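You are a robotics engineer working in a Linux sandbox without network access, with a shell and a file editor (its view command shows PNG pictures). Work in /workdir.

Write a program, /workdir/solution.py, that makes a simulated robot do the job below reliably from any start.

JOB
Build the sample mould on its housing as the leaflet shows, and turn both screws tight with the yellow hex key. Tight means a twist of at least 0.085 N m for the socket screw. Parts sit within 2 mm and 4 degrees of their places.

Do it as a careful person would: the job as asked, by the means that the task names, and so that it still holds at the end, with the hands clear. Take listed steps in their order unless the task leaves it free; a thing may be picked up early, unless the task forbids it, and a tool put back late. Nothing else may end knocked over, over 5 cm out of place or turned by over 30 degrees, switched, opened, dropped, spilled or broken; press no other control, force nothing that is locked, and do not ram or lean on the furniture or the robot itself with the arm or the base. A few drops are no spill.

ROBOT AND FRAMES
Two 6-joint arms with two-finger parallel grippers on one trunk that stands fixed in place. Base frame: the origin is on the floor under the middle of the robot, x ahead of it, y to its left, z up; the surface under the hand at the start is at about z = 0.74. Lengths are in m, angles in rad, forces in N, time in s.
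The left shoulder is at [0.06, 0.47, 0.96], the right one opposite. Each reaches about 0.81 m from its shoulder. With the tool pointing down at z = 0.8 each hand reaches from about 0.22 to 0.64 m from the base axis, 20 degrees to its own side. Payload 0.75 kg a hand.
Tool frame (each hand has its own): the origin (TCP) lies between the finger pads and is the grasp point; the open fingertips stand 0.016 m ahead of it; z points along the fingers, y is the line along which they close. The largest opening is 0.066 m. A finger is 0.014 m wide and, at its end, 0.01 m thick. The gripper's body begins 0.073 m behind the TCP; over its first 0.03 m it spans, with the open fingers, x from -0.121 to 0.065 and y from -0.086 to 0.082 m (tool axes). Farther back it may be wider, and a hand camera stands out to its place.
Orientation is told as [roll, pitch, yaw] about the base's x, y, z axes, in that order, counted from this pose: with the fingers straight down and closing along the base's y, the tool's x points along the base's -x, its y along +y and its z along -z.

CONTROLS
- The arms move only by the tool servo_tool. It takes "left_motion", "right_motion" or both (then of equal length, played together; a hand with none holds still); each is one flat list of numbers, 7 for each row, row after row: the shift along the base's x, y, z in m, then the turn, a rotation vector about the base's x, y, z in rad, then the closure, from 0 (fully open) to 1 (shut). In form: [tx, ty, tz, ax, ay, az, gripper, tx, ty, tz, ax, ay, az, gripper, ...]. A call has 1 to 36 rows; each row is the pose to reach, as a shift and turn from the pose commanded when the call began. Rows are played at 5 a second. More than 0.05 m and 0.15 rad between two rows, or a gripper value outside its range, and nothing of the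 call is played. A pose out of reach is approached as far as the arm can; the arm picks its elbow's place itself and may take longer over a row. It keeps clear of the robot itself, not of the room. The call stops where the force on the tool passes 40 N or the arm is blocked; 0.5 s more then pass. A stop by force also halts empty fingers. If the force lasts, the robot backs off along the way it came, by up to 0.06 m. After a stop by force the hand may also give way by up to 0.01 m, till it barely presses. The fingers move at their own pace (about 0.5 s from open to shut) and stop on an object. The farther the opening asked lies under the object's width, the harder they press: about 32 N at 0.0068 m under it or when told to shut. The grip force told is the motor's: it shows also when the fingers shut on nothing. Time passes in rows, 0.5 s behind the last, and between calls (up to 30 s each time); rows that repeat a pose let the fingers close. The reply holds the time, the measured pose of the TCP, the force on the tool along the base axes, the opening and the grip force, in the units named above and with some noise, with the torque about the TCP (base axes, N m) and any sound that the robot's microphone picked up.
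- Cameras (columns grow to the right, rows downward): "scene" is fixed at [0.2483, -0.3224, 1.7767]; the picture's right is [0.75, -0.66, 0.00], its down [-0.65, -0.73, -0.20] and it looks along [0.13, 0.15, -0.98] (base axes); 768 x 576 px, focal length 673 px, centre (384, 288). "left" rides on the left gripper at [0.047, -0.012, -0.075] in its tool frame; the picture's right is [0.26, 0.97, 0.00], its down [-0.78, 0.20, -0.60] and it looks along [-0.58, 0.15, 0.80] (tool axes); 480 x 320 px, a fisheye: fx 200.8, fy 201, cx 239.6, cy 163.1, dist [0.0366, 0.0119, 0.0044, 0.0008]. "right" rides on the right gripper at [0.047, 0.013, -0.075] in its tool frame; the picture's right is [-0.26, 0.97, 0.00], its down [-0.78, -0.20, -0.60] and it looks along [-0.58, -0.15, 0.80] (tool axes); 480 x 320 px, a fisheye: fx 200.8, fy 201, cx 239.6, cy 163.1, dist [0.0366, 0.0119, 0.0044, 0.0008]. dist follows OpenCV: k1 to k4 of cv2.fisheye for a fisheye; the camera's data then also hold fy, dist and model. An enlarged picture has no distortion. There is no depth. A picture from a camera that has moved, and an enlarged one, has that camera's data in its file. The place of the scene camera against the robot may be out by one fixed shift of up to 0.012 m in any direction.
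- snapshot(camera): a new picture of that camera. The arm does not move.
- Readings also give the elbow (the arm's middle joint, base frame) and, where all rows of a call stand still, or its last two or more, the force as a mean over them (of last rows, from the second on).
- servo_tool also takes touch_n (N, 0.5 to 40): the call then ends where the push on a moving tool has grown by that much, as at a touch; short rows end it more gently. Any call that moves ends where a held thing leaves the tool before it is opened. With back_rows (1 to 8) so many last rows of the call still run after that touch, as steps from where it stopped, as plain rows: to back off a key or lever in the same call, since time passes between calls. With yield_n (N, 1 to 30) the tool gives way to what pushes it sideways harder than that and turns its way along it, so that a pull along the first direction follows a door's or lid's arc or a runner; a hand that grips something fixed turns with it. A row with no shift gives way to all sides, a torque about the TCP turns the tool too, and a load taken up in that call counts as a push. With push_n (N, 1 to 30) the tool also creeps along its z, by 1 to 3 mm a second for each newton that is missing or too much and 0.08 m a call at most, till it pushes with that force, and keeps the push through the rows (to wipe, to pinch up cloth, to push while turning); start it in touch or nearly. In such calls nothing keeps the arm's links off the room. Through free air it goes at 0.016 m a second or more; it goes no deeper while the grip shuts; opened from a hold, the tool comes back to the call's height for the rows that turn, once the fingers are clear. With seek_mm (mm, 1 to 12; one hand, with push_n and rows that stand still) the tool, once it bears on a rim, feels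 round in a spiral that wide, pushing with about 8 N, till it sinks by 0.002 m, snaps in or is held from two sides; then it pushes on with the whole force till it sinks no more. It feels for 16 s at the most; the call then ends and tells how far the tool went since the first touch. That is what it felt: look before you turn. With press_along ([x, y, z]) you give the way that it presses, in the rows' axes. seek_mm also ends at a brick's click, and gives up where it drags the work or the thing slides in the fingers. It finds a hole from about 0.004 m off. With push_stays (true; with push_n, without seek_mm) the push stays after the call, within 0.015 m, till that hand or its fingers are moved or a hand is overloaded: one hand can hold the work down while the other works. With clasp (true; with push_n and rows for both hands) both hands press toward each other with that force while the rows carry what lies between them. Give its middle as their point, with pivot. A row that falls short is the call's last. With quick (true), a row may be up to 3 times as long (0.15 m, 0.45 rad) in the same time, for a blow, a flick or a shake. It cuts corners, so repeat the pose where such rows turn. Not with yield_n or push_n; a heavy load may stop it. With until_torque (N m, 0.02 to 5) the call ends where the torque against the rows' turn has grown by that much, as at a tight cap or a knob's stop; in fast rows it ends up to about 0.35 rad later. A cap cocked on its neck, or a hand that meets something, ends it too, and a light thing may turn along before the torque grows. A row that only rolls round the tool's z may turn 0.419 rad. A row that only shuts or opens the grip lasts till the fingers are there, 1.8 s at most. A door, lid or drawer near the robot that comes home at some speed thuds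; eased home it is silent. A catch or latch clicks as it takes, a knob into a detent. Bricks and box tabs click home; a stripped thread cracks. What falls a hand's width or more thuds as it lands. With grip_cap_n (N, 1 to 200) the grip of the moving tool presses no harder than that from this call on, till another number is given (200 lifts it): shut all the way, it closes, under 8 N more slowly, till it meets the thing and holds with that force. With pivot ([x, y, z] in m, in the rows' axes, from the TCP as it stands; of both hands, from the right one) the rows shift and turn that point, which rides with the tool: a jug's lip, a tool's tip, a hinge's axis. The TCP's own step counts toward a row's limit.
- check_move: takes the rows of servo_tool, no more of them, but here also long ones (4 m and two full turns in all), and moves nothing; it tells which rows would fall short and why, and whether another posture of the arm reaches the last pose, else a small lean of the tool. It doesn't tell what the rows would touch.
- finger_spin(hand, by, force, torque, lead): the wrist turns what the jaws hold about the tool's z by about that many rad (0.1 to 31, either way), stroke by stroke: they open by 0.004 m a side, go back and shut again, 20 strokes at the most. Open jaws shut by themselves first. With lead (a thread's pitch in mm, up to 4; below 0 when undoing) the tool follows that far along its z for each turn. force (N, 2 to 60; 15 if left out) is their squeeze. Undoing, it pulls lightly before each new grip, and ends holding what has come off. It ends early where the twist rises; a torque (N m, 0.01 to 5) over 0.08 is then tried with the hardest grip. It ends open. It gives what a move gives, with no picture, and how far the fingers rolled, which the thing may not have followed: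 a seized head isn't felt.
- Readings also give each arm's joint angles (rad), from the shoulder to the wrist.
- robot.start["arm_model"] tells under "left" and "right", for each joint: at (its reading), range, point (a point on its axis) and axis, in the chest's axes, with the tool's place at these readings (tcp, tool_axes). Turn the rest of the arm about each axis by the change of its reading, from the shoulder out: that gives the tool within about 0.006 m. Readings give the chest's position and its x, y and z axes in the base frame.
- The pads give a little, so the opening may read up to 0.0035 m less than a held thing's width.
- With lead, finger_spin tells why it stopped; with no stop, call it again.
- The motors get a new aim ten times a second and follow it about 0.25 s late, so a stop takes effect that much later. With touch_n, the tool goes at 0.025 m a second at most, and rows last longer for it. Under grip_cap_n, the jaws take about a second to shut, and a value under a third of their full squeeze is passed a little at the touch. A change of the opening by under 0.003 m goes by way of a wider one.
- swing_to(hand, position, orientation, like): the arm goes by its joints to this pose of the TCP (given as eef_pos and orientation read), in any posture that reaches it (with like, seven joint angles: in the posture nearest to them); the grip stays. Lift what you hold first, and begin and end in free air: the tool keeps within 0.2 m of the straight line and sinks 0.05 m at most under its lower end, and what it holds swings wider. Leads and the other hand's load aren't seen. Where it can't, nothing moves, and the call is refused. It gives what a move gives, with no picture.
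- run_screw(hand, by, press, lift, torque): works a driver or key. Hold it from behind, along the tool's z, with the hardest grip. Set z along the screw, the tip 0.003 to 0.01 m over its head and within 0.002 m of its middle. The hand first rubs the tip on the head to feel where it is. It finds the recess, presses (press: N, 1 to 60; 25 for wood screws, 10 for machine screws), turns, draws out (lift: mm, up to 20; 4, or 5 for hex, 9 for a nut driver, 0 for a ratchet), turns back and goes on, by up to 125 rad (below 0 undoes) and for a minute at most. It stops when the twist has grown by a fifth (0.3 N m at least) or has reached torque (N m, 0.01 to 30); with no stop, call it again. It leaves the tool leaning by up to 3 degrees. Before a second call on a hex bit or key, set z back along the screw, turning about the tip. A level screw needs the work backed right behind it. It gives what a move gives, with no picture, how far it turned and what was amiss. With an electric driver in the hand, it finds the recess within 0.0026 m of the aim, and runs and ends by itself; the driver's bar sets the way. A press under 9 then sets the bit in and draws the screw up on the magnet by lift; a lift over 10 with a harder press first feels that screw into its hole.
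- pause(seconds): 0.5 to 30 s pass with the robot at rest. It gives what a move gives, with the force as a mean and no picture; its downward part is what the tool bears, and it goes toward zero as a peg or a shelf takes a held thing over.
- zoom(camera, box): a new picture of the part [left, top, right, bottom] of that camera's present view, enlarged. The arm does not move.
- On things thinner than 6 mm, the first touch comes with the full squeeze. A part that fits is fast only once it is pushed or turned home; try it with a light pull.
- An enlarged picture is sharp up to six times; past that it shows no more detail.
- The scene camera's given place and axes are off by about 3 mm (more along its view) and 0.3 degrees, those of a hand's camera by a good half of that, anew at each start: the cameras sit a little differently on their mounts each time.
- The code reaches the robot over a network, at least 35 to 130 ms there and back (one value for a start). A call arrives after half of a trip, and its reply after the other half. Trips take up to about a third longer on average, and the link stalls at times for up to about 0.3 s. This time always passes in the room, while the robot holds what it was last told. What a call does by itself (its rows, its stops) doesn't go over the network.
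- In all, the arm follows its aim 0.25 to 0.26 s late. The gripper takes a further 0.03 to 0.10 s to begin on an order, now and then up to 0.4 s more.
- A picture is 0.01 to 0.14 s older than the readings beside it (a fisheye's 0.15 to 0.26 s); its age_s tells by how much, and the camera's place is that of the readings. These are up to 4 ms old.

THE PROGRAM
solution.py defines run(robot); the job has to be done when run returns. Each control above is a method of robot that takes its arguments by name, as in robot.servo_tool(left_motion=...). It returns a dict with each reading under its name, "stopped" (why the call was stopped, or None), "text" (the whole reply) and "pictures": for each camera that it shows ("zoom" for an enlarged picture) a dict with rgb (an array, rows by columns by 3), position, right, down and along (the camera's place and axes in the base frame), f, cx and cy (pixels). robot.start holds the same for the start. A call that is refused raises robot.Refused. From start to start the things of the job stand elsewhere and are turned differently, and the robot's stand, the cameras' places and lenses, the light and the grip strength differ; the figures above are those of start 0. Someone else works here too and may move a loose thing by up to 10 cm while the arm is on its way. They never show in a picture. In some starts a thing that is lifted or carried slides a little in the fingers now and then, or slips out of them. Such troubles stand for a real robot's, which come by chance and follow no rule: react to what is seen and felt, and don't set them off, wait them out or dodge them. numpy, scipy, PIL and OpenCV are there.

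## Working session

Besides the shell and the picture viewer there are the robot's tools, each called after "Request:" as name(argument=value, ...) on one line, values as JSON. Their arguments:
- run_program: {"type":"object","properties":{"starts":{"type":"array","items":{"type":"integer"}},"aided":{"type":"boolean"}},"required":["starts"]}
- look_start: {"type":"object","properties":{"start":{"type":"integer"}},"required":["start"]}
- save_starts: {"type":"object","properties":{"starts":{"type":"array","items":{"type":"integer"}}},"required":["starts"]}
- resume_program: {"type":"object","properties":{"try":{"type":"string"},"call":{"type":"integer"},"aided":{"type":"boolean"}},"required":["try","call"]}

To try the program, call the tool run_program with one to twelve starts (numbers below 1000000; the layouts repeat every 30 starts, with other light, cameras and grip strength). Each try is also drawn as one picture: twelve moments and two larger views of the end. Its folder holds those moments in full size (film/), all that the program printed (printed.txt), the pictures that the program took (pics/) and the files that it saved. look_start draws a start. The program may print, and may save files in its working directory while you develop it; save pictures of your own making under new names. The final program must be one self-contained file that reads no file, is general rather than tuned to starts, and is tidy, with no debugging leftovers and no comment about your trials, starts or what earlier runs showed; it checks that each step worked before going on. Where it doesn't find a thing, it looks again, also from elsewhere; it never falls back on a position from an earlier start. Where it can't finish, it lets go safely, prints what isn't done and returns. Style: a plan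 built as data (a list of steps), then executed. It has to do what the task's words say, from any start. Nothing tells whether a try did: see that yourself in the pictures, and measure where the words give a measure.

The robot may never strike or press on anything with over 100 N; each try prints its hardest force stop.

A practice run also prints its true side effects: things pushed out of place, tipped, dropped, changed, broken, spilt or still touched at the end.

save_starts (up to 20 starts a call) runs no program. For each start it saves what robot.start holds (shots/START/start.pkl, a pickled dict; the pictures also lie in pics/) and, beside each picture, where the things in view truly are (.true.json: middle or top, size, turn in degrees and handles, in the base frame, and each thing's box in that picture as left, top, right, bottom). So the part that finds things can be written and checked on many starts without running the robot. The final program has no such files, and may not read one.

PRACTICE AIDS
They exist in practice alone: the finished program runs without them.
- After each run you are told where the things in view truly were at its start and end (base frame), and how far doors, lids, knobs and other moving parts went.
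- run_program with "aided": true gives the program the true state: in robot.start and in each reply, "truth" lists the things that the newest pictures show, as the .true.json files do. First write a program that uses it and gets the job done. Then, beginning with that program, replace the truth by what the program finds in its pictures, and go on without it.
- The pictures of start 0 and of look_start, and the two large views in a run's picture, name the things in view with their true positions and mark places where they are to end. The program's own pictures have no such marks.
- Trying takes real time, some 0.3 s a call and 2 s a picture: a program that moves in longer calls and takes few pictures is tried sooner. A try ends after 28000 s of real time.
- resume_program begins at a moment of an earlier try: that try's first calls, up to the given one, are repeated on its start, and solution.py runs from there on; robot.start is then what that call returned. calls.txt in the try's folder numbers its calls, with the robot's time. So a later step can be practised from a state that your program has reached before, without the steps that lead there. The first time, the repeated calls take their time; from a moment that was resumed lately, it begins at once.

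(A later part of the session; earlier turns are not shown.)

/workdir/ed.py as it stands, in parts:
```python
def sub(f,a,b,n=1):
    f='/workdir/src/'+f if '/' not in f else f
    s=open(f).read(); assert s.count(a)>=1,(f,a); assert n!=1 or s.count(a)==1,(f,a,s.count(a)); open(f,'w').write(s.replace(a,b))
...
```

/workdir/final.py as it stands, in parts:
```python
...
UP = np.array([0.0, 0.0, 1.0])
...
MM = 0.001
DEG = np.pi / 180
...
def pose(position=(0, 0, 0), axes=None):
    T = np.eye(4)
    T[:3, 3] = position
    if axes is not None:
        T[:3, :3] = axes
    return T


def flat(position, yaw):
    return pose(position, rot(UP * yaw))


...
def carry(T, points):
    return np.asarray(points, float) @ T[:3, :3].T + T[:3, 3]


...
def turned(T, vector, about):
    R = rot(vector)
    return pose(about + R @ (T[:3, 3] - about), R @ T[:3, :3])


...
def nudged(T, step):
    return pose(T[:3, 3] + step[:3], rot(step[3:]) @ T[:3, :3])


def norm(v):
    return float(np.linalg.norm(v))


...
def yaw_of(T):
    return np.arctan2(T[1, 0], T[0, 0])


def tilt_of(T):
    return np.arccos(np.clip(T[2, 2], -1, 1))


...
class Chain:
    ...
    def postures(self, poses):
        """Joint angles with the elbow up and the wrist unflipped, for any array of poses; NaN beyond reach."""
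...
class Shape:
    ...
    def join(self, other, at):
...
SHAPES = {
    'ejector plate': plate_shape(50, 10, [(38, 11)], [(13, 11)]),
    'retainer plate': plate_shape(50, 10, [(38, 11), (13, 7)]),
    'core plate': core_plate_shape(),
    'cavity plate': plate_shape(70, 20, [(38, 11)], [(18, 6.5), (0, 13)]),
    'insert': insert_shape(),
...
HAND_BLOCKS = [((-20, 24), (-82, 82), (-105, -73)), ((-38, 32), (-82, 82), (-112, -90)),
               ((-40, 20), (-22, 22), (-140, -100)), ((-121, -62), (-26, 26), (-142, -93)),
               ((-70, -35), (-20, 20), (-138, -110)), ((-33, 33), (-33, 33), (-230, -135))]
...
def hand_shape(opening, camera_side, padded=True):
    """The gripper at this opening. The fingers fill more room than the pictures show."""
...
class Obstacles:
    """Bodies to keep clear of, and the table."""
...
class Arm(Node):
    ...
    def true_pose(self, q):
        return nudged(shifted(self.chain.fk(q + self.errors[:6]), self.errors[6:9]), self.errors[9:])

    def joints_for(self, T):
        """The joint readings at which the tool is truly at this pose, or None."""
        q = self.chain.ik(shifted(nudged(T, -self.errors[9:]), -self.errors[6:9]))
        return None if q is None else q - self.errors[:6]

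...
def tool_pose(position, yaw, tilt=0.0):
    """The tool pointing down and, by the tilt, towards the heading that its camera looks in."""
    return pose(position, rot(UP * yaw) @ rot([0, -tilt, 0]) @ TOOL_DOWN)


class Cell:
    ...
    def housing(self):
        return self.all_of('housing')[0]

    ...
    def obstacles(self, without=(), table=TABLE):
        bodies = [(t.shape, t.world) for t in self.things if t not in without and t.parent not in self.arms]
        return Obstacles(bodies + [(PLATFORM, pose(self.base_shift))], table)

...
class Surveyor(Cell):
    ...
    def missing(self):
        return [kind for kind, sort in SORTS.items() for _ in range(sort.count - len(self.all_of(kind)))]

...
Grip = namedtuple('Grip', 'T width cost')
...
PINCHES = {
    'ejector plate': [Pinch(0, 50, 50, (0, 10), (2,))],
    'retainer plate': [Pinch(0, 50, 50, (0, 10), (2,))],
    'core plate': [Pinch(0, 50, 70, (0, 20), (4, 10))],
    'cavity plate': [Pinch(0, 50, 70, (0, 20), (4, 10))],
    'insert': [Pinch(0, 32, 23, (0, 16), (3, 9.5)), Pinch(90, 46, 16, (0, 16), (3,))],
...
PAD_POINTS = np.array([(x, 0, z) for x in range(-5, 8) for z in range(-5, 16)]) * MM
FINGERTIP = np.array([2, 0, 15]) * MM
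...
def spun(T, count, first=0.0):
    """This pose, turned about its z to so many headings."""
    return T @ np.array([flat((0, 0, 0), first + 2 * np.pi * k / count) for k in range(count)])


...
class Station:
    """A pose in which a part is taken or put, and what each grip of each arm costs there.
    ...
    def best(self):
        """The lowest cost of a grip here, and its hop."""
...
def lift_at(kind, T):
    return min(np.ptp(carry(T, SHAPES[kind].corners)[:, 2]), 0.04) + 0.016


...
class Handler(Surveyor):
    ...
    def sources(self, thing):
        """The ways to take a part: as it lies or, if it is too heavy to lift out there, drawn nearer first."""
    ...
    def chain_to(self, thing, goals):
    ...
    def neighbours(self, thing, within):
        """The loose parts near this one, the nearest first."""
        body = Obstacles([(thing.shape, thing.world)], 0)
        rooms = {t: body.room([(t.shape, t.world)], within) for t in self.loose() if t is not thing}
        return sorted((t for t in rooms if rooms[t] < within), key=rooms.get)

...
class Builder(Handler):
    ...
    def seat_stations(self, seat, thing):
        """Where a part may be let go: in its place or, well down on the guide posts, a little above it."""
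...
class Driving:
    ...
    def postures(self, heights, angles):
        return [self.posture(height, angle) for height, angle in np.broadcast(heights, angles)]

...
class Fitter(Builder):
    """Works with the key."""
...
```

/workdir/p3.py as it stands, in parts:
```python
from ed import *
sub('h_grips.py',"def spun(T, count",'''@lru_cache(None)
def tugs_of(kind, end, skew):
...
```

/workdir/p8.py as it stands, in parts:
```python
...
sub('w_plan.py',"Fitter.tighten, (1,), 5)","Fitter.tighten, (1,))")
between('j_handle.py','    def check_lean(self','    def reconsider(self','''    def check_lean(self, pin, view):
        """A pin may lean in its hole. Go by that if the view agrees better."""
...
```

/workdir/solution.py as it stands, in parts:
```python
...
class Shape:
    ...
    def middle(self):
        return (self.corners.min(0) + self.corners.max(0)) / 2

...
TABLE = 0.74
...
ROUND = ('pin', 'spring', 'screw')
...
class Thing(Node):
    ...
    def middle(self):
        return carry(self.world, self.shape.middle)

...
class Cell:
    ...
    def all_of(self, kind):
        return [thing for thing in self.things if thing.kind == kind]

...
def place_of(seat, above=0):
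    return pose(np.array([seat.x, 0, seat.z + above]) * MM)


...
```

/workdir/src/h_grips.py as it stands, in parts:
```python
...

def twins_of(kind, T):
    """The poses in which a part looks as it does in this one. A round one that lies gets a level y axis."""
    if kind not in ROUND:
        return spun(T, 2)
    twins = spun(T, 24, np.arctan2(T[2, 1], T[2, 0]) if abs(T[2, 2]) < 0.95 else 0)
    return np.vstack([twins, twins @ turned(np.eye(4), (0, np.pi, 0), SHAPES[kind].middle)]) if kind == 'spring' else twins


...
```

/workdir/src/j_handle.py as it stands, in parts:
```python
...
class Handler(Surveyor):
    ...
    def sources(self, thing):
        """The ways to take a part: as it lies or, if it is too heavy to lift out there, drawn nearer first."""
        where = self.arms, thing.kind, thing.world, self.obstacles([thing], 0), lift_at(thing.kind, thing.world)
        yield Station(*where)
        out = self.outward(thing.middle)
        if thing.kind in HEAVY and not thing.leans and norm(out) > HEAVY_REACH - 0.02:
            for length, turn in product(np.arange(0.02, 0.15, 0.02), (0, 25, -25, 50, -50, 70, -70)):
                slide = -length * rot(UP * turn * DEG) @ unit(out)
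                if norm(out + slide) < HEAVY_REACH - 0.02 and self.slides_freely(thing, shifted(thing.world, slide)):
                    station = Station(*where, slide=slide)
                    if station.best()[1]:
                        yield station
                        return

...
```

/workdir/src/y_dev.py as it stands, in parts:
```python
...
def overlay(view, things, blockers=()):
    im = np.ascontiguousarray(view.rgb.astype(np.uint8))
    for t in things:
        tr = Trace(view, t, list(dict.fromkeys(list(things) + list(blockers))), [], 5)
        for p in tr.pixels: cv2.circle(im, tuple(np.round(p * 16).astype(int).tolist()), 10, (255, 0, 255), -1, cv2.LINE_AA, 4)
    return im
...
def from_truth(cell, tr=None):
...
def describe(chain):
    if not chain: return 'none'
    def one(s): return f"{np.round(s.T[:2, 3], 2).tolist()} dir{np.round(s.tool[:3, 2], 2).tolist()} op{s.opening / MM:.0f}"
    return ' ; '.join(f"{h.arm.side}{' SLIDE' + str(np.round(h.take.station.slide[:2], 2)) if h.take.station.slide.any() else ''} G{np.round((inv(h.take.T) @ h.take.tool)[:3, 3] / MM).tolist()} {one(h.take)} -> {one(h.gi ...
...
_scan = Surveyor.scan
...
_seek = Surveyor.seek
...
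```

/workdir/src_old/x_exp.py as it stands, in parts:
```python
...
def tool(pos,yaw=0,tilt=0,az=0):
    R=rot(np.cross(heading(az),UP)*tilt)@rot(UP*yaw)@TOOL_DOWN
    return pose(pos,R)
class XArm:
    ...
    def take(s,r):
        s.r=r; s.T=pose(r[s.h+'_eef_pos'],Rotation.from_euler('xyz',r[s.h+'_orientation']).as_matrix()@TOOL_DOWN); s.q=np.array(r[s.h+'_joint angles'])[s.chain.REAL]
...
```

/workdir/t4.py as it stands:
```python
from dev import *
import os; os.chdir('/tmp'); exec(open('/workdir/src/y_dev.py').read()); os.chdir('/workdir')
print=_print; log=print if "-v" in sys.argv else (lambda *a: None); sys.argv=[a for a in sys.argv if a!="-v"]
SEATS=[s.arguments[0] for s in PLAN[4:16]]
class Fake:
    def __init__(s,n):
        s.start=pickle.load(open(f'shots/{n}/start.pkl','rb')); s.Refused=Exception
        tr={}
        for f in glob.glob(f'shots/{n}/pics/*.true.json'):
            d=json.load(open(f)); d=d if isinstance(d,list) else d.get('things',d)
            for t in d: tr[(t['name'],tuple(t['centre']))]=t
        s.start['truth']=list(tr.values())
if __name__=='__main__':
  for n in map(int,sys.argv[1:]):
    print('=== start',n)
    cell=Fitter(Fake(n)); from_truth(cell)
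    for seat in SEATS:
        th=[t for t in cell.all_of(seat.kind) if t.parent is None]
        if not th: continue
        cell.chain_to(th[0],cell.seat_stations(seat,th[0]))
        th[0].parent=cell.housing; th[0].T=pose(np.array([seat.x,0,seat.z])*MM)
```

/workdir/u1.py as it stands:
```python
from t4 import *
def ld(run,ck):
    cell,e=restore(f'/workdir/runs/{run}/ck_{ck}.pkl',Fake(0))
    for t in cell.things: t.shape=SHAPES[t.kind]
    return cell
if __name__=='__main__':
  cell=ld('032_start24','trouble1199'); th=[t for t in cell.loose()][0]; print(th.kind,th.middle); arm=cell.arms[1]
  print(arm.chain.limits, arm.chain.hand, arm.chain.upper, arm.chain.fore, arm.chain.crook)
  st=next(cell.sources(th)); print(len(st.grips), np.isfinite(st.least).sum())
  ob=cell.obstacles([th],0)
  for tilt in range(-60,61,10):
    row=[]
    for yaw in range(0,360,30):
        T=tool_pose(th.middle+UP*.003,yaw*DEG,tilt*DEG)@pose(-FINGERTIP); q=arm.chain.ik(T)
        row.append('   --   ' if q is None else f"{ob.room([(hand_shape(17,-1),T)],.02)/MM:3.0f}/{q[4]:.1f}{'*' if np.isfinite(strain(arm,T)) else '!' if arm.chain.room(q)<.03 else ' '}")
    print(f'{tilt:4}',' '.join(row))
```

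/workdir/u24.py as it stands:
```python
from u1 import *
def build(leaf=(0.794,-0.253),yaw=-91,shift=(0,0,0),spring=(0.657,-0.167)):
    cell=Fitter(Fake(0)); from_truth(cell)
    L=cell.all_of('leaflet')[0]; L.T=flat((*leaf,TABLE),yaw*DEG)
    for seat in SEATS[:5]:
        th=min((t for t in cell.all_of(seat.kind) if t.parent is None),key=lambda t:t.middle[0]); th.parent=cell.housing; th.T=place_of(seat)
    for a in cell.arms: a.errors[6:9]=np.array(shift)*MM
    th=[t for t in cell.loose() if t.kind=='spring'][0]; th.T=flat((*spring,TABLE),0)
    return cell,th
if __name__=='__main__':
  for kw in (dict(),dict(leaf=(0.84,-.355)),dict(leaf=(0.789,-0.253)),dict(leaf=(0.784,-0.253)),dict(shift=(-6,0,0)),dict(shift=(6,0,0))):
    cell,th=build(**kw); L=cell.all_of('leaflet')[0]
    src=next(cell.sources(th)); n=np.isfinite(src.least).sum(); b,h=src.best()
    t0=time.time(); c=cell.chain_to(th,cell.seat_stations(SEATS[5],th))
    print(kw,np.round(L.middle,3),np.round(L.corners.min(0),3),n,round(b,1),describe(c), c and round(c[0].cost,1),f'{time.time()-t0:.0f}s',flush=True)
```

```bash
cd /workdir && cat > u25.py <<'E'
from u1 import *
def load(run,name):
    j=json.load(open(f'runs/{run}/pics/{name}.json')); j['rgb']=np.array(Image.open(f'runs/{run}/pics/{name}.png').convert('RGB')); return j
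class Replay(Fake):
    def __init__(s,run,layout):
        super().__init__(layout); s.run=run; s.start['pictures']['scene']=load(run,'000_scene')
        s.names=sorted(f[:-4] for f in os.listdir(f'runs/{run}/pics') if f.endswith('png') and f[:4]!='000_')
        s.calls=[l.split() for l in open(f'runs/{run}/calls.txt')]; s.at=0
    def snapshot(s,camera):
        s.at=next(k for k in range(s.at,len(s.names)) if s.names[k].endswith('scene'))+1
        return dict(pictures=dict(scene=load(s.run,s.names[s.at-1])))
    def zoom(s,**k):
        s.at+=1; return dict(pictures=dict(zoom=load(s.run,s.names[s.at-1])))
def first(run,layout):
    fake=Replay(run,layout); cell=Fitter(fake)
    for a in cell.arms: a.q=a.joints_for(cell.rest_poses[a]); a.T=a.true_pose(a.q)
    v=t4._scan(cell); return cell,v
import t4
if __name__=='__main__':
    cell,v=first('036_start120',0); t0=time.time(); t4._seek(cell,v)
    for t in cell.things: print(t.kind,np.round(t.middle,3),round(yaw_of(t.world)/DEG),round(tilt_of(t.world)/DEG))
    print(cell.missing(),time.time()-t0)
    im=overlay(v,cell.things); Image.fromarray(im).resize((1536,1152)).save('v/s120.png')
    checkpoint
E
OMP_NUM_THREADS=1 timeout 250 python3 u25.py; sed -n 150,262p src/e_search.py
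```

```text
leaflet [ 0.786 -0.248  0.875] -91 1
housing [ 0.54  -0.145  0.792] 90 0
pin rack [0.369 0.004 0.752] -90 0
screw rack [ 0.356 -0.418  0.75 ] -90 0
key stand [ 0.462 -0.527  0.763] 90 0
cavity plate [ 0.541 -0.371  0.75 ] 89 0
retainer plate [0.582 0.056 0.745] 93 0
ejector plate [ 0.406 -0.097  0.745] 7 0
core plate [0.451 0.033 0.75 ] 78 0
key [ 0.462 -0.527  0.795] 90 0
insert [ 0.374 -0.182  0.748] 92 0
bush [ 0.349 -0.544  0.753] 154 0
spring [ 0.648 -0.162  0.755] 0 0
spring [ 0.396 -0.378  0.755] 0 0
pin [0.37  0.059 0.779] 0 1
pin [0.37  0.022 0.779] 0 0
screw [ 0.285 -0.214  0.75 ] 0 0
screw [ 0.306 -0.309  0.75 ] 0 0
[] 35.50204682350159
        if SHAPES[kind].radius > 0.1:
            return spots
        reach = 2 * int(0.8 * SHAPES[kind].radius * self.scale) + 1
        blob = cv2.blur(evidence, (reach, reach)) - 0.8 * cv2.blur(evidence, (2 * reach + 1, 2 * reach + 1))
        blob = self.lookup(blob, self.coarse.project(spots + SHAPES[kind].middle * UP)[0])
        best = np.argsort(-blob)[:most]
        return spots[best[blob[best] > 0.15 * blob.max(initial=0)]]

    def lots(self, kind, known, step, free, likeness):
        """Where a thing may stand: each lot of spots with its attitudes, the pixels that count, and a doubt."""
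        attitudes, everywhere = attitudes_of(kind), np.ones_like(free)
        rack, places = BERTHS.get(kind, (None, None))
        for thing in known:
            if thing.kind == rack:
                yield carry(thing.world, np.array(places) * MM), attitudes[:1], everywhere, -0.35
                if kind == 'pin':
                    yield carry(thing.world, np.array(places) * MM), [PIN_ASLANT], everywhere, -0.2
        coloured = SORTS[kind].colour != 'grey'
        spots, evidence = self.grid(step, SHAPES[kind].radius / 2), likeness * (1 if coloured else self.busy)
        yield self.promising(kind, spots, evidence * free), attitudes, free, 0.0
        tops = [np.zeros((0, 3))]
        for thing in known if kind not in FURNITURE and SHAPES[kind].radius < 0.04 else ():
            for solid in thing.shape.solids if 0.05 < thing.shape.radius < 0.2 and thing.kind != 'key' else ():
                local = carry(inv(thing.world), spots) * [1, 1, 0] + UP * solid.corners[:, 2].max()
                local = local[np.linalg.norm((local - solid.middle)[:, :2], axis=1) < solid.radius]
                tops.append(carry(thing.world, local[(local @ solid.planes[:, :3].T + solid.planes[:, 3]).max(1) < 1e-4]))
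        yield self.promising(kind, np.vstack(tops), evidence), attitudes, everywhere, 0.1 if coloured else 0.35

    def fallen_lots(self, kind, known, step, free, likeness):
        """Where a part may have fallen: anywhere, and also onto the housing."""
        grey = SORTS[kind].colour == 'grey'
        unprinted = 1 - self.cover([(t.shape, t.world) for t in known if t.kind == 'leaflet'], 0.02)
        spots = self.promising(kind, self.grid(step), likeness * unprinted * (self.busy * free if grey else 1), 150)
        perches = self.along_rays(spots, 0.05)
        near = [np.linalg.norm(perches - t.middle, axis=1) < 0.09 for t in known if t.kind == 'housing']
        yield np.vstack([spots] + [perches[which] for which in near]), leanings_of(kind), np.ones_like(free), 0.05 + 0.1 * grey

    def guesses(self, kind, spots, attitudes, counted, likeness, step):
        """The thing at these spots, in these attitudes and at every heading; the likeliest first."""
        shape, found = laden(kind), []
        blur = int(np.clip(round(0.7 * step * self.scale), 2, 12))
        cells = np.floor((self.coarse.project(spots)[0] - self.coarse.centre) / self.coarse.f / 0.3) @ [1, 100]
        for attitude in attitudes:
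            folds = SORTS[kind].folds if abs(attitude[2, 2]) > 0.99 else 1
            count = 1 if folds == 12 else int(np.clip(np.pi * shape.radius / step, 12, 90) / folds)
            rise = (carry(attitude, shape.middle) - shape.middle)[2]
            feet = self.along_rays(spots, rise) - UP * rise
            for yaw, cell in product(np.arange(count) * 2 * np.pi / folds / count, np.unique(cells)):
                here = feet[cells == cell]
                probe = Node(flat(np.median(here, 0), yaw) @ attitude, shape=shape)
                if kind == 'leaflet' and probe.T[0, 1] < 0.7:
                    continue
                shifts = here - np.median(here, 0)
                trace = Trace(self.coarse, probe, [probe], [], max(4, shape.radius * self.scale / 5), whole=True)
                pixels = self.shifted_pixels(trace.points, shifts)
                edges = self.coarse.straight_evidence(blur, trace.directions, pixels)
                weights = self.lookup(counted, pixels) * self.coarse.inside(pixels)
                tint = self.lookup(likeness, self.shifted_pixels(carry(probe.T, shape.inner), shifts)).mean(1)
                scores = ((edges - 0.1) * weights).sum(1) / (len(trace.points) + 1) + 0.3 * tint
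                found += [(scores[k], shifted(probe.T, shifts[k])) for k in np.argsort(-scores)[:12]]
        return [T for _, T in sorted(found, key=lambda guess: -guess[0])]

    def appraise(self, probe, known, step, free, likeness, fallen, berthed):
        """Fit one guess. Its worth grows with its edges and its colour, and falls with clutter round it."""
        tipped, slack = tilt_of(probe.T) > 0.05, 1 if berthed and probe.kind == 'pin' else step / MM
        turn = 0.1 + 4 * tipped, 0.1 + 4 * tipped, min(step / probe.shape.radius / DEG, 12)
        spread = spread_of((slack, slack, 0.1 + tipped), turn, probe.T[:3, :3].T)
        if fallen:
            spread = askew(probe, self.eye, step / MM, 15, 8)
        view = self.view.around(probe.corners, 3 * step * self.view.f / norm(probe.middle - self.eye))
        if probe.kind == 'leaflet':
            view = self.coarse
        fit = Fit([view], [probe], [probe], spread, known).run(1000 if fallen else 200)
        body = [(probe.shape, probe.T)]
        inner = carry(probe.T, probe.shape.inner)
        if any(t.shape.distance(carry(inv(t.world), np.vstack([inner, probe.middle])), MM) < -2 * MM for t in known
               if not fallen and t.kind != BERTHS.get(probe.kind, [None])[0]):
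            return -1.0
        seen, whole = Trace(view, probe, [probe] + known, [], 3), Trace(view, probe, [probe], [], 3, whole=True)
        edges = view.straight_evidence(1, seen.directions, seen.pixels).sum()
        edges /= np.sqrt((len(seen.pixels) + 10) * (len(whole.pixels) + 10))
        halo = (self.cover(body, 0.008) > self.cover(body, 0.003)) & (free > 0)
        clutter = 1.5 * self.busy[halo].sum() / (halo.sum() + 50)
        if not isinstance(SORTS[probe.kind].colour, str):
            rim = (self.cover(body, 0.005) > self.cover(body, 0.001)) & (free > 0)
            clutter += likeness[rim].sum() / (rim.sum() + 50)
        tint = self.lookup(likeness, self.coarse.project(inner)[0]).mean()
        return edges + 0.3 * (tint - 1) - clutter + 0.5 * fit.quality()

    def find(self, kind, known, fallen=False):
        """Guesses at one more thing of this kind, each with its worth."""
        step = np.clip(laden(kind).radius / 7, 0.002, 0.012)
        free = 1 - self.cover([(t.shape, t.world) for t in known] + self.view.screens, 0.002)
        likeness, options = self.likeness(SORTS[kind].colour), []
        for spots, attitudes, counted, doubt in (self.fallen_lots if fallen else self.lots)(kind, known, step, free, likeness):
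            tried = []
            for T in self.guesses(kind, spots, attitudes, counted, likeness, step):
                probe = Thing(kind, T)
                probe.shape = laden(kind)
                facing = T[:2, 0] if SORTS[kind].folds == 1 else T[:2, 2]
                outline = np.r_[probe.corners.min(0), probe.corners.max(0), 0.1 * T[2, 2], probe.shape.radius * facing]
                if all(np.abs(outline - other).max() > 2 * step for other in tried):
                    tried.append(outline)
                    unclaimed = counted if doubt > 0 and not fallen else free
                    worth = self.appraise(probe, known, step, unclaimed, likeness, fallen, doubt < 0)
                    sunk = max(TABLE - 5 * MM - probe.corners[:, 2].min(), 0) * fallen
                    odd = 0.2 * (kind == 'pin' and doubt >= 0 and tilt_of(T) < 0.4)
                    options.append((worth - doubt - odd - (0.02 if fallen else 0.06) * tilt_of(T) - sunk / 0.03, probe.T))
                if len(tried) >= min(5 + 2 * len(attitudes), 20):
                    break
        return options
```

View /workdir/v/s120.png

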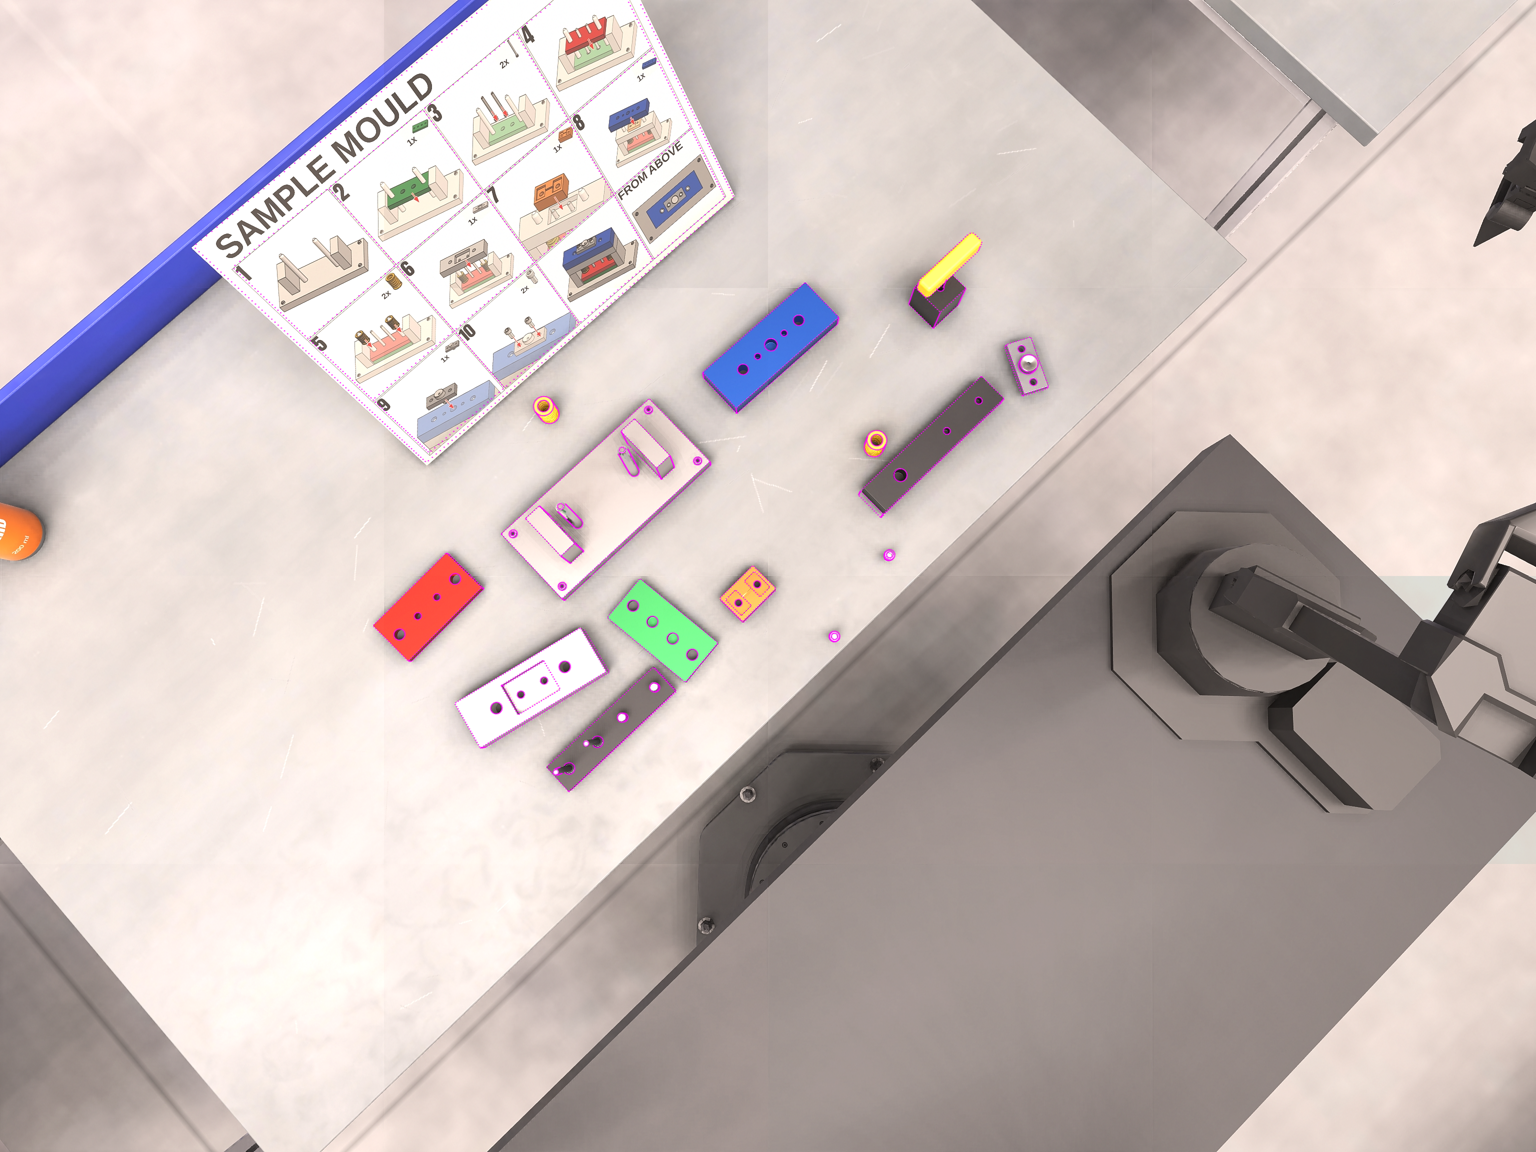

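```bash
cd /workdir && cat > u26.py <<'E'
from u24 import *
import u24
for shift in ((0,0,0),(-4,0,0),(-8,0,0),(-8,-5,0),(0,0,6),(0,0,-6),(-5,-5,5)):
    cell,th=build(shift=shift); cell.housing.T=cell.housing.T@flat((0,0,0),np.pi)
    src=next(cell.sources(th)); b,h=src.best(); goals=cell.seat_stations(SEATS[5],th)
    t0=time.time(); c=cell.chain_to(th,cell.seat_stations(SEATS[5],th))
    print(shift,round(b,1),[round(g.best()[0],1) for g in goals],describe(c), c and round(c[0].cost,1),f'{time.time()-t0:.0f}s',flush=True)
E
OMP_NUM_THREADS=1 timeout 200 python3 u26.py; python3 - <<'E'
import json,numpy as np
from PIL import Image
ims=[Image.open(f'/workdir/runs/036_start120/pics/{n}_zoom.png').convert('RGB') for n in (482,504)]
o=Image.new('RGB',(sum(i.width for i in ims),max(i.height for i in ims))); o.paste(ims[0],(0,0)); o.paste(ims[1],(ims[0].width,0)); o.save('/workdir/v/a.png')
print(json.load(open('/workdir/runs/036_start120/pics/482_zoom.json')))
E
```

```text
(0, 0, 0) 14.5 [np.float64(2.6), np.float64(5.1), np.float64(7.9), np.float64(10.6)] right G[11.0, 0.0, 33.0] [0.66, -0.17] dir[0.17, 0.62, -0.77] op34 -> [0.55, -0.11] dir[0.0, 0.64, -0.77] op27 21.9 6s
(-4, 0, 0) 16.3 [np.float64(2.9), np.float64(5.5), np.float64(8.1), np.float64(10.7)] right G[-12.0, 0.0, 35.0] [0.66, -0.17] dir[0.2, 0.74, -0.64] op34 -> [0.55, -0.11] dir[0.0, 0.77, -0.64] op27 26.4 6s
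(-8, 0, 0) inf [np.float64(3.4), np.float64(5.9), np.float64(8.4), np.float64(10.8)] none None 7s
(-8, -5, 0) inf [np.float64(3.6), np.float64(6.2), np.float64(8.5), np.float64(10.9)] none None 6s
(0, 0, 6) 15.2 [np.float64(2.7), np.float64(5.2), np.float64(8.0), np.float64(10.7)] right G[12.0, 0.0, 33.0] [0.66, -0.17] dir[0.17, 0.62, -0.77] op34 -> [0.55, -0.11] dir[0.0, 0.64, -0.77] op27 22.4 6s
(0, 0, -6) 14.1 [np.float64(2.6), np.float64(5.1), np.float64(7.8), np.float64(10.6)] right G[11.0, 0.0, 33.0] [0.66, -0.17] dir[0.17, 0.62, -0.77] op34 -> [0.55, -0.11] dir[0.0, 0.64, -0.77] op27 21.7 6s
(-5, -5, 5) inf [np.float64(3.4), np.float64(5.9), np.float64(8.4), np.float64(10.8)] none None 7s
{'position': [0.5644, -0.1885, 0.9788], 'right': [0.9694, -0.1832, -0.1634], 'down': [-0.1611, -0.9771, 0.1389], 'along': [-0.185, -0.1083, -0.9768], 'f': 772.9, 'cx': -218.5, 'cy': 516.8, 'age_s': 0.233}
```

View /workdir/v/a.png

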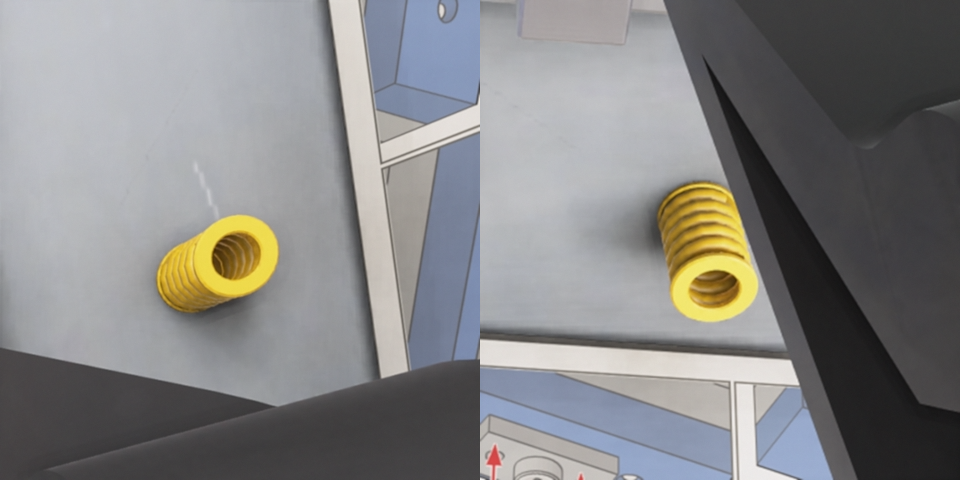

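```bash
cd /workdir && cat > u27.py <<'E'
from u24 import *
G=Station.__init__.__globals__
def strain2(limit):
    def strain(arm, tools):
        q = arm.chain.postures(nudged(np.eye(4), -np.r_[arm.errors[6:9], 0, 0, 0]) @ tools)
        reach = (arm.chain.upper + arm.chain.fore) * np.cos((q[..., 2] - arm.chain.crook) / 2)
        room = arm.chain.room(q - arm.errors[:6])
        cost = (np.maximum(reach - 0.52, 0) / 0.035) ** 2 + (np.maximum(0.7 - q[..., 4], 0) / 0.2) ** 2
        cost += (np.maximum(0.4 - room, 0) / 0.2) ** 2 + 6 * (room < 0.1) + (1 + tools[..., 2, 2]) * 1.5
        return np.where((reach < limit) & (room > 0.03) & (q[..., 4] > 0.2), cost, np.inf)
    return strain
for limit,count in ((.598,24),(.598,72),(.602,24),(.602,72)):
  G['strain']=strain2(limit); out=[]
  for s in (-4,-8,-12,-16,-20):
    cell,th=build(shift=(s,s/2,0)); arm=cell.arms[1]; t0=time.time()
    tw=spun(th.world,count); tw=np.vstack([tw,tw@turned(np.eye(4),(0,np.pi,0),th.shape.middle)])
    src=Station(cell.arms,'spring',th.world,cell.obstacles([th],0),lift_at('spring',th.world),poses=tw); b,h=src.best()
    if h:
        q=arm.joints_for(h.take.tool); out.append(f"{s}: {b:.0f} dir{np.round(h.take.tool[:3,2],2)} bend{q[2]-arm.chain.crook:.2f} room{src.room(arm,h.take.tool,h.take.opening,0*UP)/MM:.1f} op{h.take.opening/MM:.0f} {time.time()-t0:.0f}s")
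    else: out.append(f'{s}: none')
  print(limit,count,' | '.join(out),flush=True)
G['strain']=strain2(.598)
cell,th=build(shift=(-8,-4,0)); arm=cell.arms[1]; ob=cell.obstacles([th],0); print(HAND_BLOCKS)
for tilt in (-70,-60,-50,-40,-30,30,40,50,60,70):
    row=[]
    for yaw in range(0,121,10):
        T=tool_pose(th.middle+UP*.004,(yaw+(180 if tilt<0 else 0))*DEG,tilt*DEG)@pose(-FINGERTIP); W=T[:3,3]-arm.chain.hand*T[:3,2]-arm.errors[6:9]-arm.chain.shoulder
        rooms={t.kind:Obstacles([(t.shape,t.world)],0).room([(hand_shape(27,-1),T)],.02) for t in cell.things if t is not th}; k=min(rooms,key=rooms.get)
        row.append(f"{norm(W)*1e3:3.0f}/{rooms[k]/MM:3.0f}{k[:2]}{'*' if np.isfinite(strain(arm,T)) else ' '}")
    print(f'{tilt:4}',' '.join(row))
E
OMP_NUM_THREADS=1 timeout 250 python3 u27.py
```

```text
0.598 24 -4: 16 dir[ 0.2   0.74 -0.64] bend0.59 room3.0 op34 1s | -8: none | -12: none | -16: none | -20: none
0.598 72 -4: 7 dir[ 0.38  0.32 -0.87] bend0.68 room1.4 op34 3s | -8: 7 dir[ 0.38  0.32 -0.87] bend0.64 room1.4 op34 3s | -12: 8 dir[ 0.41  0.29 -0.87] bend0.65 room1.3 op34 2s | -16: 9 dir[ 0.41  0.29 -0.87] bend0.60 room1.3 op34 2s | -20: 15 dir[ 0.41  0.29 -0.87] bend0.55 room1.3 op34 3s
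0.602 24 -4: 16 dir[ 0.2   0.74 -0.64] bend0.59 room3.0 op34 1s | -8: none | -12: none | -16: none | -20: none
0.602 72 -4: 7 dir[ 0.38  0.32 -0.87] bend0.68 room1.4 op34 3s | -8: 7 dir[ 0.38  0.32 -0.87] bend0.64 room1.4 op34 2s | -12: 8 dir[ 0.41  0.29 -0.87] bend0.65 room1.3 op34 2s | -16: 9 dir[ 0.41  0.29 -0.87] bend0.60 room1.3 op34 2s | -20: 15 dir[ 0.41  0.29 -0.87] bend0.55 room1.3 op34 2s
[((-20, 24), (-82, 82), (-105, -73)), ((-38, 32), (-82, 82), (-112, -90)), ((-40, 20), (-22, 22), (-140, -100)), ((-121, -62), (-26, 26), (-142, -93)), ((-70, -35), (-20, 20), (-138, -110)), ((-33, 33), (-33, 33), (-230, -135))]
 -70 523/-15sp* 505/-16sp* 496/-16pi* 494/-16ho* 501/-16ho* 515/-14ho* 537/-11ho* 564/ -6ho  594/-11le  628/-24le  662/-35le  697/-44le  730/-62le 
 -60 528/-15ho* 512/-16ho* 503/-23ho* 501/-23ho* 507/-16ho* 521/-16ca* 540/-24ca* 565/ -7ho* 593/ -2le  624/-19le  656/-34le  688/-47le  720/-53le 
 -50 540/-16pi* 526/-20ho* 518/-14ho  517/-14ho  522/-13pi* 534/-15ho* 551/-18ca* 573/ -6ca* 597/  5ho  625/-10le  653/-24le  682/-36le  710/-46le 
 -40 559/ -8pi* 548/-15ho* 542/-15ho* 541/-11pi* 545/-11ho* 554/-11ho* 568/ -5ho* 586/  2ca* 606/  6ho  629/ -1le  653/-14le  677/-25le  701/-43le 
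 -30 584/ -2ho* 575/ -5ho* 571/ -4ho* 570/ -3ho  573/ -2ho* 580/-10ho* 590/ -3ho* 604/  7ho  619/ 12ho  637/  5le  655/ -4le  674/-13le  693/-30le 
  30 586/ -3pi* 578/ -5pi* 574/ -4ho* 573/ -5ho* 576/ -5ho* 583/ -1ho* 593/ -3ho  606/  7ho  621/ 12ho  638/  5le  656/ -3le  674/ -9le  692/-13le 
  40 561/ -5pi* 551/ -9ho* 544/ -9ho* 543/-11ho* 548/-10ho* 557/-11ho* 570/ -5ho* 587/  5ho* 607/  6ho  630/ -1le  653/-11le  677/-19le  700/-26le 
  50 542/ -8pi* 528/-15ho* 521/-11ho  519/-12pi  525/-13pi* 536/-15ho* 553/ -5ho* 574/ -5ho* 598/  5ho  625/ -8le  653/-19le  681/-30le  709/-39le 
  60 529/-16pi* 513/-20ho* 504/-15ho* 503/-16pi* 509/-16ho* 522/-15ho* 541/-16ho* 566/ -7ho* 594/ -1le  624/-15le  656/-29le  688/-42le  719/-53le 
  70 523/-15sp* 506/-16ho* 496/-16pi* 494/-16ho  501/-16ho* 516/-14ho* 537/-11ho* 563/ -6ho  594/ -9le  627/-24le  661/-35le  696/-44le  729/-60le 
```

```bash
cd /workdir && cat > p10.py <<'E'
from ed import *
sub('h_grips.py','def twins_of(kind, T):','def twins_of(kind, T, count=24):')
sub('h_grips.py','twins = spun(T, 24, np.arctan2','twins = spun(T, count, np.arctan2')
sub('j_handle.py','''"""The ways to take a part: as it lies or, if it is too heavy to lift out there, drawn nearer first."""''','''"""The ways to take a part: as it lies, then from finer headings or, if it is too heavy out there, drawn nearer first."""''')
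sub('j_handle.py','''        yield Station(*where)
        out =''','''        yield Station(*where)
        if thing.kind in ROUND:
            yield Station(*where, poses=twins_of(thing.kind, thing.world, 96))
        out =''')
E
python3 p10.py && grep -n "^ROUND" src/*.py; cat > t8.py <<'E'
from t4 import *
for n in map(int,sys.argv[1:]):
    cell=Fitter(Fake(n)); from_truth(cell); out=[]; t0=time.time()
    for t in cell.robot.start['truth']:
        if t['name']=='leaflet': cell.all_of('leaflet')[0].T=flat((*t['centre'][:2],TABLE),t['yaw']*DEG)
    for a in cell.arms: a.errors[6:9]=np.array([-9,4.5*a.sign,0])*MM
    if n==16: cell.things=[t for t in cell.things if t.kind!='pin']
    for seat in SEATS:
        th=[t for t in cell.all_of(seat.kind) if t.parent is None]
        if not th: continue
        th=sorted(th,key=lambda t:t.middle[0])[0]
        if 'plate' not in seat.kind:
            c=[s.best()[0] for s in [next(cell.sources(th))]]
            if c[0]>9: c=[s.best()[0] for s in cell.sources(th)]; out.append(f'{seat.kind}{np.round(th.middle[:2],2)}:{np.round(c)}')
        th.parent=cell.housing; th.T=place_of(seat)
    print(n,out,f'{time.time()-t0:.0f}s',flush=True)
E
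(OMP_NUM_THREADS=1 timeout 100 python3 t8.py $(seq 0 14) > o1.txt 2>&1 &); OMP_NUM_THREADS=1 timeout 100 python3 t8.py $(seq 15 29) > o2.txt 2>&1; sleep 3; cat o1.txt o2.txt | grep -v "\[\] "; wc -l o1.txt o2.txt; for d in runs/036_* runs/033_* runs/035_*; do echo $d $(stat -c %y $d/solution.py | cut -c12-19) $(stat -c %y $d/calls.txt | cut -c12-19) $(wc -l < $d/calls.txt) $(stat -c %y $d/pics/001* | head -1| cut -c12-19) $(ls -t $d/pics/*png | head -1 | xargs stat -c %y | cut -c12-19); done
```

```text
src/d_models.py:100:ROUND = ('pin', 'spring', 'screw')
0 ['spring[ 0.66 -0.17]:[inf  7.]'] 6s
15 ['bush[ 0.44 -0.13]:[inf]'] 3s
20 ['insert[ 0.59 -0.18]:[inf]'] 0s
29 ['insert[ 0.7  -0.34]:[inf]'] 0s
 12 o1.txt
 15 o2.txt
 27 total
runs/036_start120 07:00:08 00:00:00 593 00:00:00
runs/036_start43 07:00:05 00:00:00 1525 00:00:00
runs/036_start51 07:00:07 00:00:00 1424 00:00:00
runs/036_start75 07:00:10 00:00:00 1724 00:00:00
runs/036_start85 07:00:57 00:00:00 1331 00:00:00
runs/033_start25 00:42:40 00:00:00 3501 00:00:00
runs/033_start26 00:42:38 00:00:00 887 00:00:00
runs/033_start27 00:42:32 00:00:00 398 00:00:00
runs/033_start28 00:41:58 00:00:00 1406 00:00:00
runs/033_start29 00:41:58 00:00:00 1534 00:00:00
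runs/033_start45 00:41:48 00:00:00 1623 00:00:00
runs/033_start50 00:43:15 00:00:00 1270 00:00:00
runs/033_start54 00:42:38 00:00:00 1628 00:00:00
runs/033_start907 00:41:58 00:00:00 729 00:00:00
runs/035_start44 04:51:59 00:00:00 2169 00:00:00
runs/035_start48 04:52:04 00:00:00 1546 00:00:00
runs/035_start49 04:53:05 00:00:00 1416 00:00:00
runs/035_start53 04:52:04 00:00:00 1444 00:00:00
runs/035_start55 04:53:59 00:00:00 709 00:00:00
runs/035_start56 04:53:16 00:00:00 1464 00:00:00
runs/035_start57 04:52:01 00:00:00 1795 00:00:00
runs/035_start84 04:53:16 00:00:00 1376 00:00:00
runs/035_start97 04:53:12 00:00:00 1361 00:00:00
stat: cannot statx 'runs/036_start120/pics/001*': No such file or directory
stat: cannot statx 'runs/036_start43/pics/001*': No such file or directory
stat: cannot statx 'runs/036_start51/pics/001*': No such file or directory
stat: cannot statx 'runs/036_start75/pics/001*': No such file or directory
stat: cannot statx 'runs/036_start85/pics/001*': No such file or directory
stat: cannot statx 'runs/033_start25/pics/001*': No such file or directory
stat: cannot statx 'runs/033_start26/pics/001*': No such file or directory
stat: cannot statx 'runs/033_start27/pics/001*': No such file or directory
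stat: cannot statx 'runs/033_start28/pics/001*': No such file or directory
stat: cannot statx 'runs/033_start29/pics/001*': No such file or directory
stat: cannot statx 'runs/033_start45/pics/001*': No such file or directory
stat: cannot statx 'runs/033_start50/pics/001*': No such file or directory
stat: cannot statx 'runs/033_start54/pics/001*': No such file or directory
stat: cannot statx 'runs/033_start907/pics/001*': No such file or directory
stat: cannot statx 'runs/035_start44/pics/001*': No such file or directory
stat: cannot statx 'runs/035_start48/pics/001*': No such file or directory
stat: cannot statx 'runs/035_start49/pics/001*': No such file or directory
stat: cannot statx 'runs/035_start53/pics/001*': No such file or directory
stat: cannot statx 'runs/035_start55/pics/001*': No such file or directory
stat: cannot statx 'runs/035_start56/pics/001*': No such file or directory
stat: cannot statx 'runs/035_start57/pics/001*': No such file or directory
stat: cannot statx 'runs/035_start84/pics/001*': No such file or directory
stat: cannot statx 'runs/035_start97/pics/001*': No such file or directory
```

```bash
cd /workdir && cat o1.txt | tail -2; cat > u28.py <<'E'
from t4 import *
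def build(n,s):
    cell=Fitter(Fake(n)); from_truth(cell); has=False
    for t in cell.robot.start['truth']:
        if t['name']=='leaflet': cell.all_of('leaflet')[0].T=flat((*t['centre'][:2],TABLE),t['yaw']*DEG); has=True
    for a in cell.arms: a.errors[6:9]=np.array([s,-s/2*a.sign,0])*MM
    for seat in SEATS[:7]:
        th=[t for t in cell.all_of(seat.kind) if t.parent is None]
        if th: th[0].parent=cell.housing; th[0].T=place_of(seat)
    return cell,cell.all_of('insert')[0],has
@lru_cache(None)
def fine(kind,skews=(0,)):
    grips, part = [], Obstacles([(SHAPES[kind], np.eye(4))], -1)
    for pinch, tilt, skew in product(PINCHES[kind], np.arange(-60, 91, 5) * DEG, skews):
        for low, offset in product(pinch.lows, np.array([0,-.3,.3,-.6,.6])*pinch.half):
            tip = np.array([offset + 4 * np.sin(tilt), 0, low + 7 * abs(np.sin(tilt)) + 1]) * MM
            T = tool_pose(tip, 0, tilt) @ pose(-FINGERTIP)
            x, _, z = carry(T, PAD_POINTS).T / MM
            touch = (np.abs(x) <= max(pinch.half, 1)) & (z >= pinch.heights[0]) & (z <= pinch.heights[1])
            T = flat((0, 0, 0), (pinch.turn+skew) * DEG) @ T
            if touch.sum() > 3 and part.room([(hand_shape(round(pinch.width) + 6+abs(skew)//2, 1), T)], 0.003) > 0.0022:
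                grips.append(Grip(T, pinch.width * MM, (2.5/np.hypot(x[touch].std(), z[touch].std()))**2+(x[touch].mean() / 12) ** 2+abs(skew)/3))
    return grips
if __name__=='__main__':
  for n in map(int,sys.argv[1:]):
    for s in (3,0,-3,-6,-9,-13):
        cell,th,has=build(n,s); where=cell.arms,'insert',th.world,cell.obstacles([th],0),lift_at('insert',th.world); out=[]
        for g in (None,fine('insert'),fine('insert',(0,8,-8,16,-16))):
            st=Station(*where,grips=g); k=np.isfinite(st.least).sum(); b,h=st.best(); out.append(f"{k}:{b:.0f}"+(f" {h.arm.side} dir{np.round(h.take.tool[:3,2],2)} bend{h.arm.joints_for(h.take.tool)[2]-h.arm.chain.crook:.2f}" if h else ''))
        print(n,s,out,flush=True)
    print(has,np.round(cell.housing.middle,3),np.round(th.middle,3),round(yaw_of(th.world)/DEG),[t.kind for t in cell.neighbours(th,.09)],np.round(cell.all_of('leaflet')[0].middle,3))
E
(OMP_NUM_THREADS=1 timeout 100 python3 u28.py 20 > o1.txt 2>&1 &); OMP_NUM_THREADS=1 timeout 100 python3 u28.py 29 > o2.txt 2>&1; sleep 2; cat o1.txt o2.txt; grep -h "chain insert" runs/033_start50/log.txt runs/033_start29/log.txt | cut -c1-250
```

```text
13 [] 2s
14 [] 0s
20 3 ['27:14 right dir[ 0.13 -0.11 -0.98] bend0.44', '259:6 right dir[ 0.06  0.07 -1.  ] bend0.53', '743:6 right dir[ 0.06  0.07 -1.  ] bend0.53']
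20 0 ['26:15 right dir[ 0.13 -0.11 -0.98] bend0.38', '237:7 right dir[ 0.06  0.07 -1.  ] bend0.55', '673:7 right dir[ 0.06  0.07 -1.  ] bend0.55']
20 -3 ['22:inf', '216:13 right dir[ 0.06  0.07 -1.  ] bend0.44', '639:9 right dir[ 0.14  0.22 -0.97] bend0.66']
29 3 ['16:inf', '148:inf', '410:inf']
29 0 ['14:inf', '130:inf', '377:inf']
29 -3 ['10:inf', '115:inf', '343:inf']
29 -6 ['10:inf', '103:inf', '312:inf']
29 -9 ['10:inf', '94:inf', '286:inf']
29 -13 ['10:inf', '87:inf', '250:inf']
False [ 0.5   -0.15   0.792] [ 0.699 -0.343  0.748] -132 [] [ 0.79  -0.15   0.873]
[640 756s] chain insert cpu=3.4 right G[4.0, -0.0, 26.0] [0.59, -0.18] dir[0.13, -0.12, -0.98] op46 -> [0.36, -0.35] dir[-0.15, 0.09, -0.98] op46 ; right G[-2.0, 0.0, 28.0] [0.36, -0.35] dir[-0.3, 0.17, -0.94] op46 -> [0.5, -0.25] dir[-0.0, 0.34, -0.
[682 809s] chain insert cpu=0.7 right G[-2.0, 0.0, 28.0] [0.36, -0.35] dir[-0.3, 0.17, -0.94] op46 -> [0.5, -0.25] dir[-0.0, 0.34, -0.94] op39
[768 1134s] chain insert cpu=0.4 right G[-7.0, 0.0, 27.0] [0.7, -0.35] dir[0.51, 0.57, -0.64] op46 -> [0.5, -0.16] dir[0.0, 0.77, -0.64] op39
```

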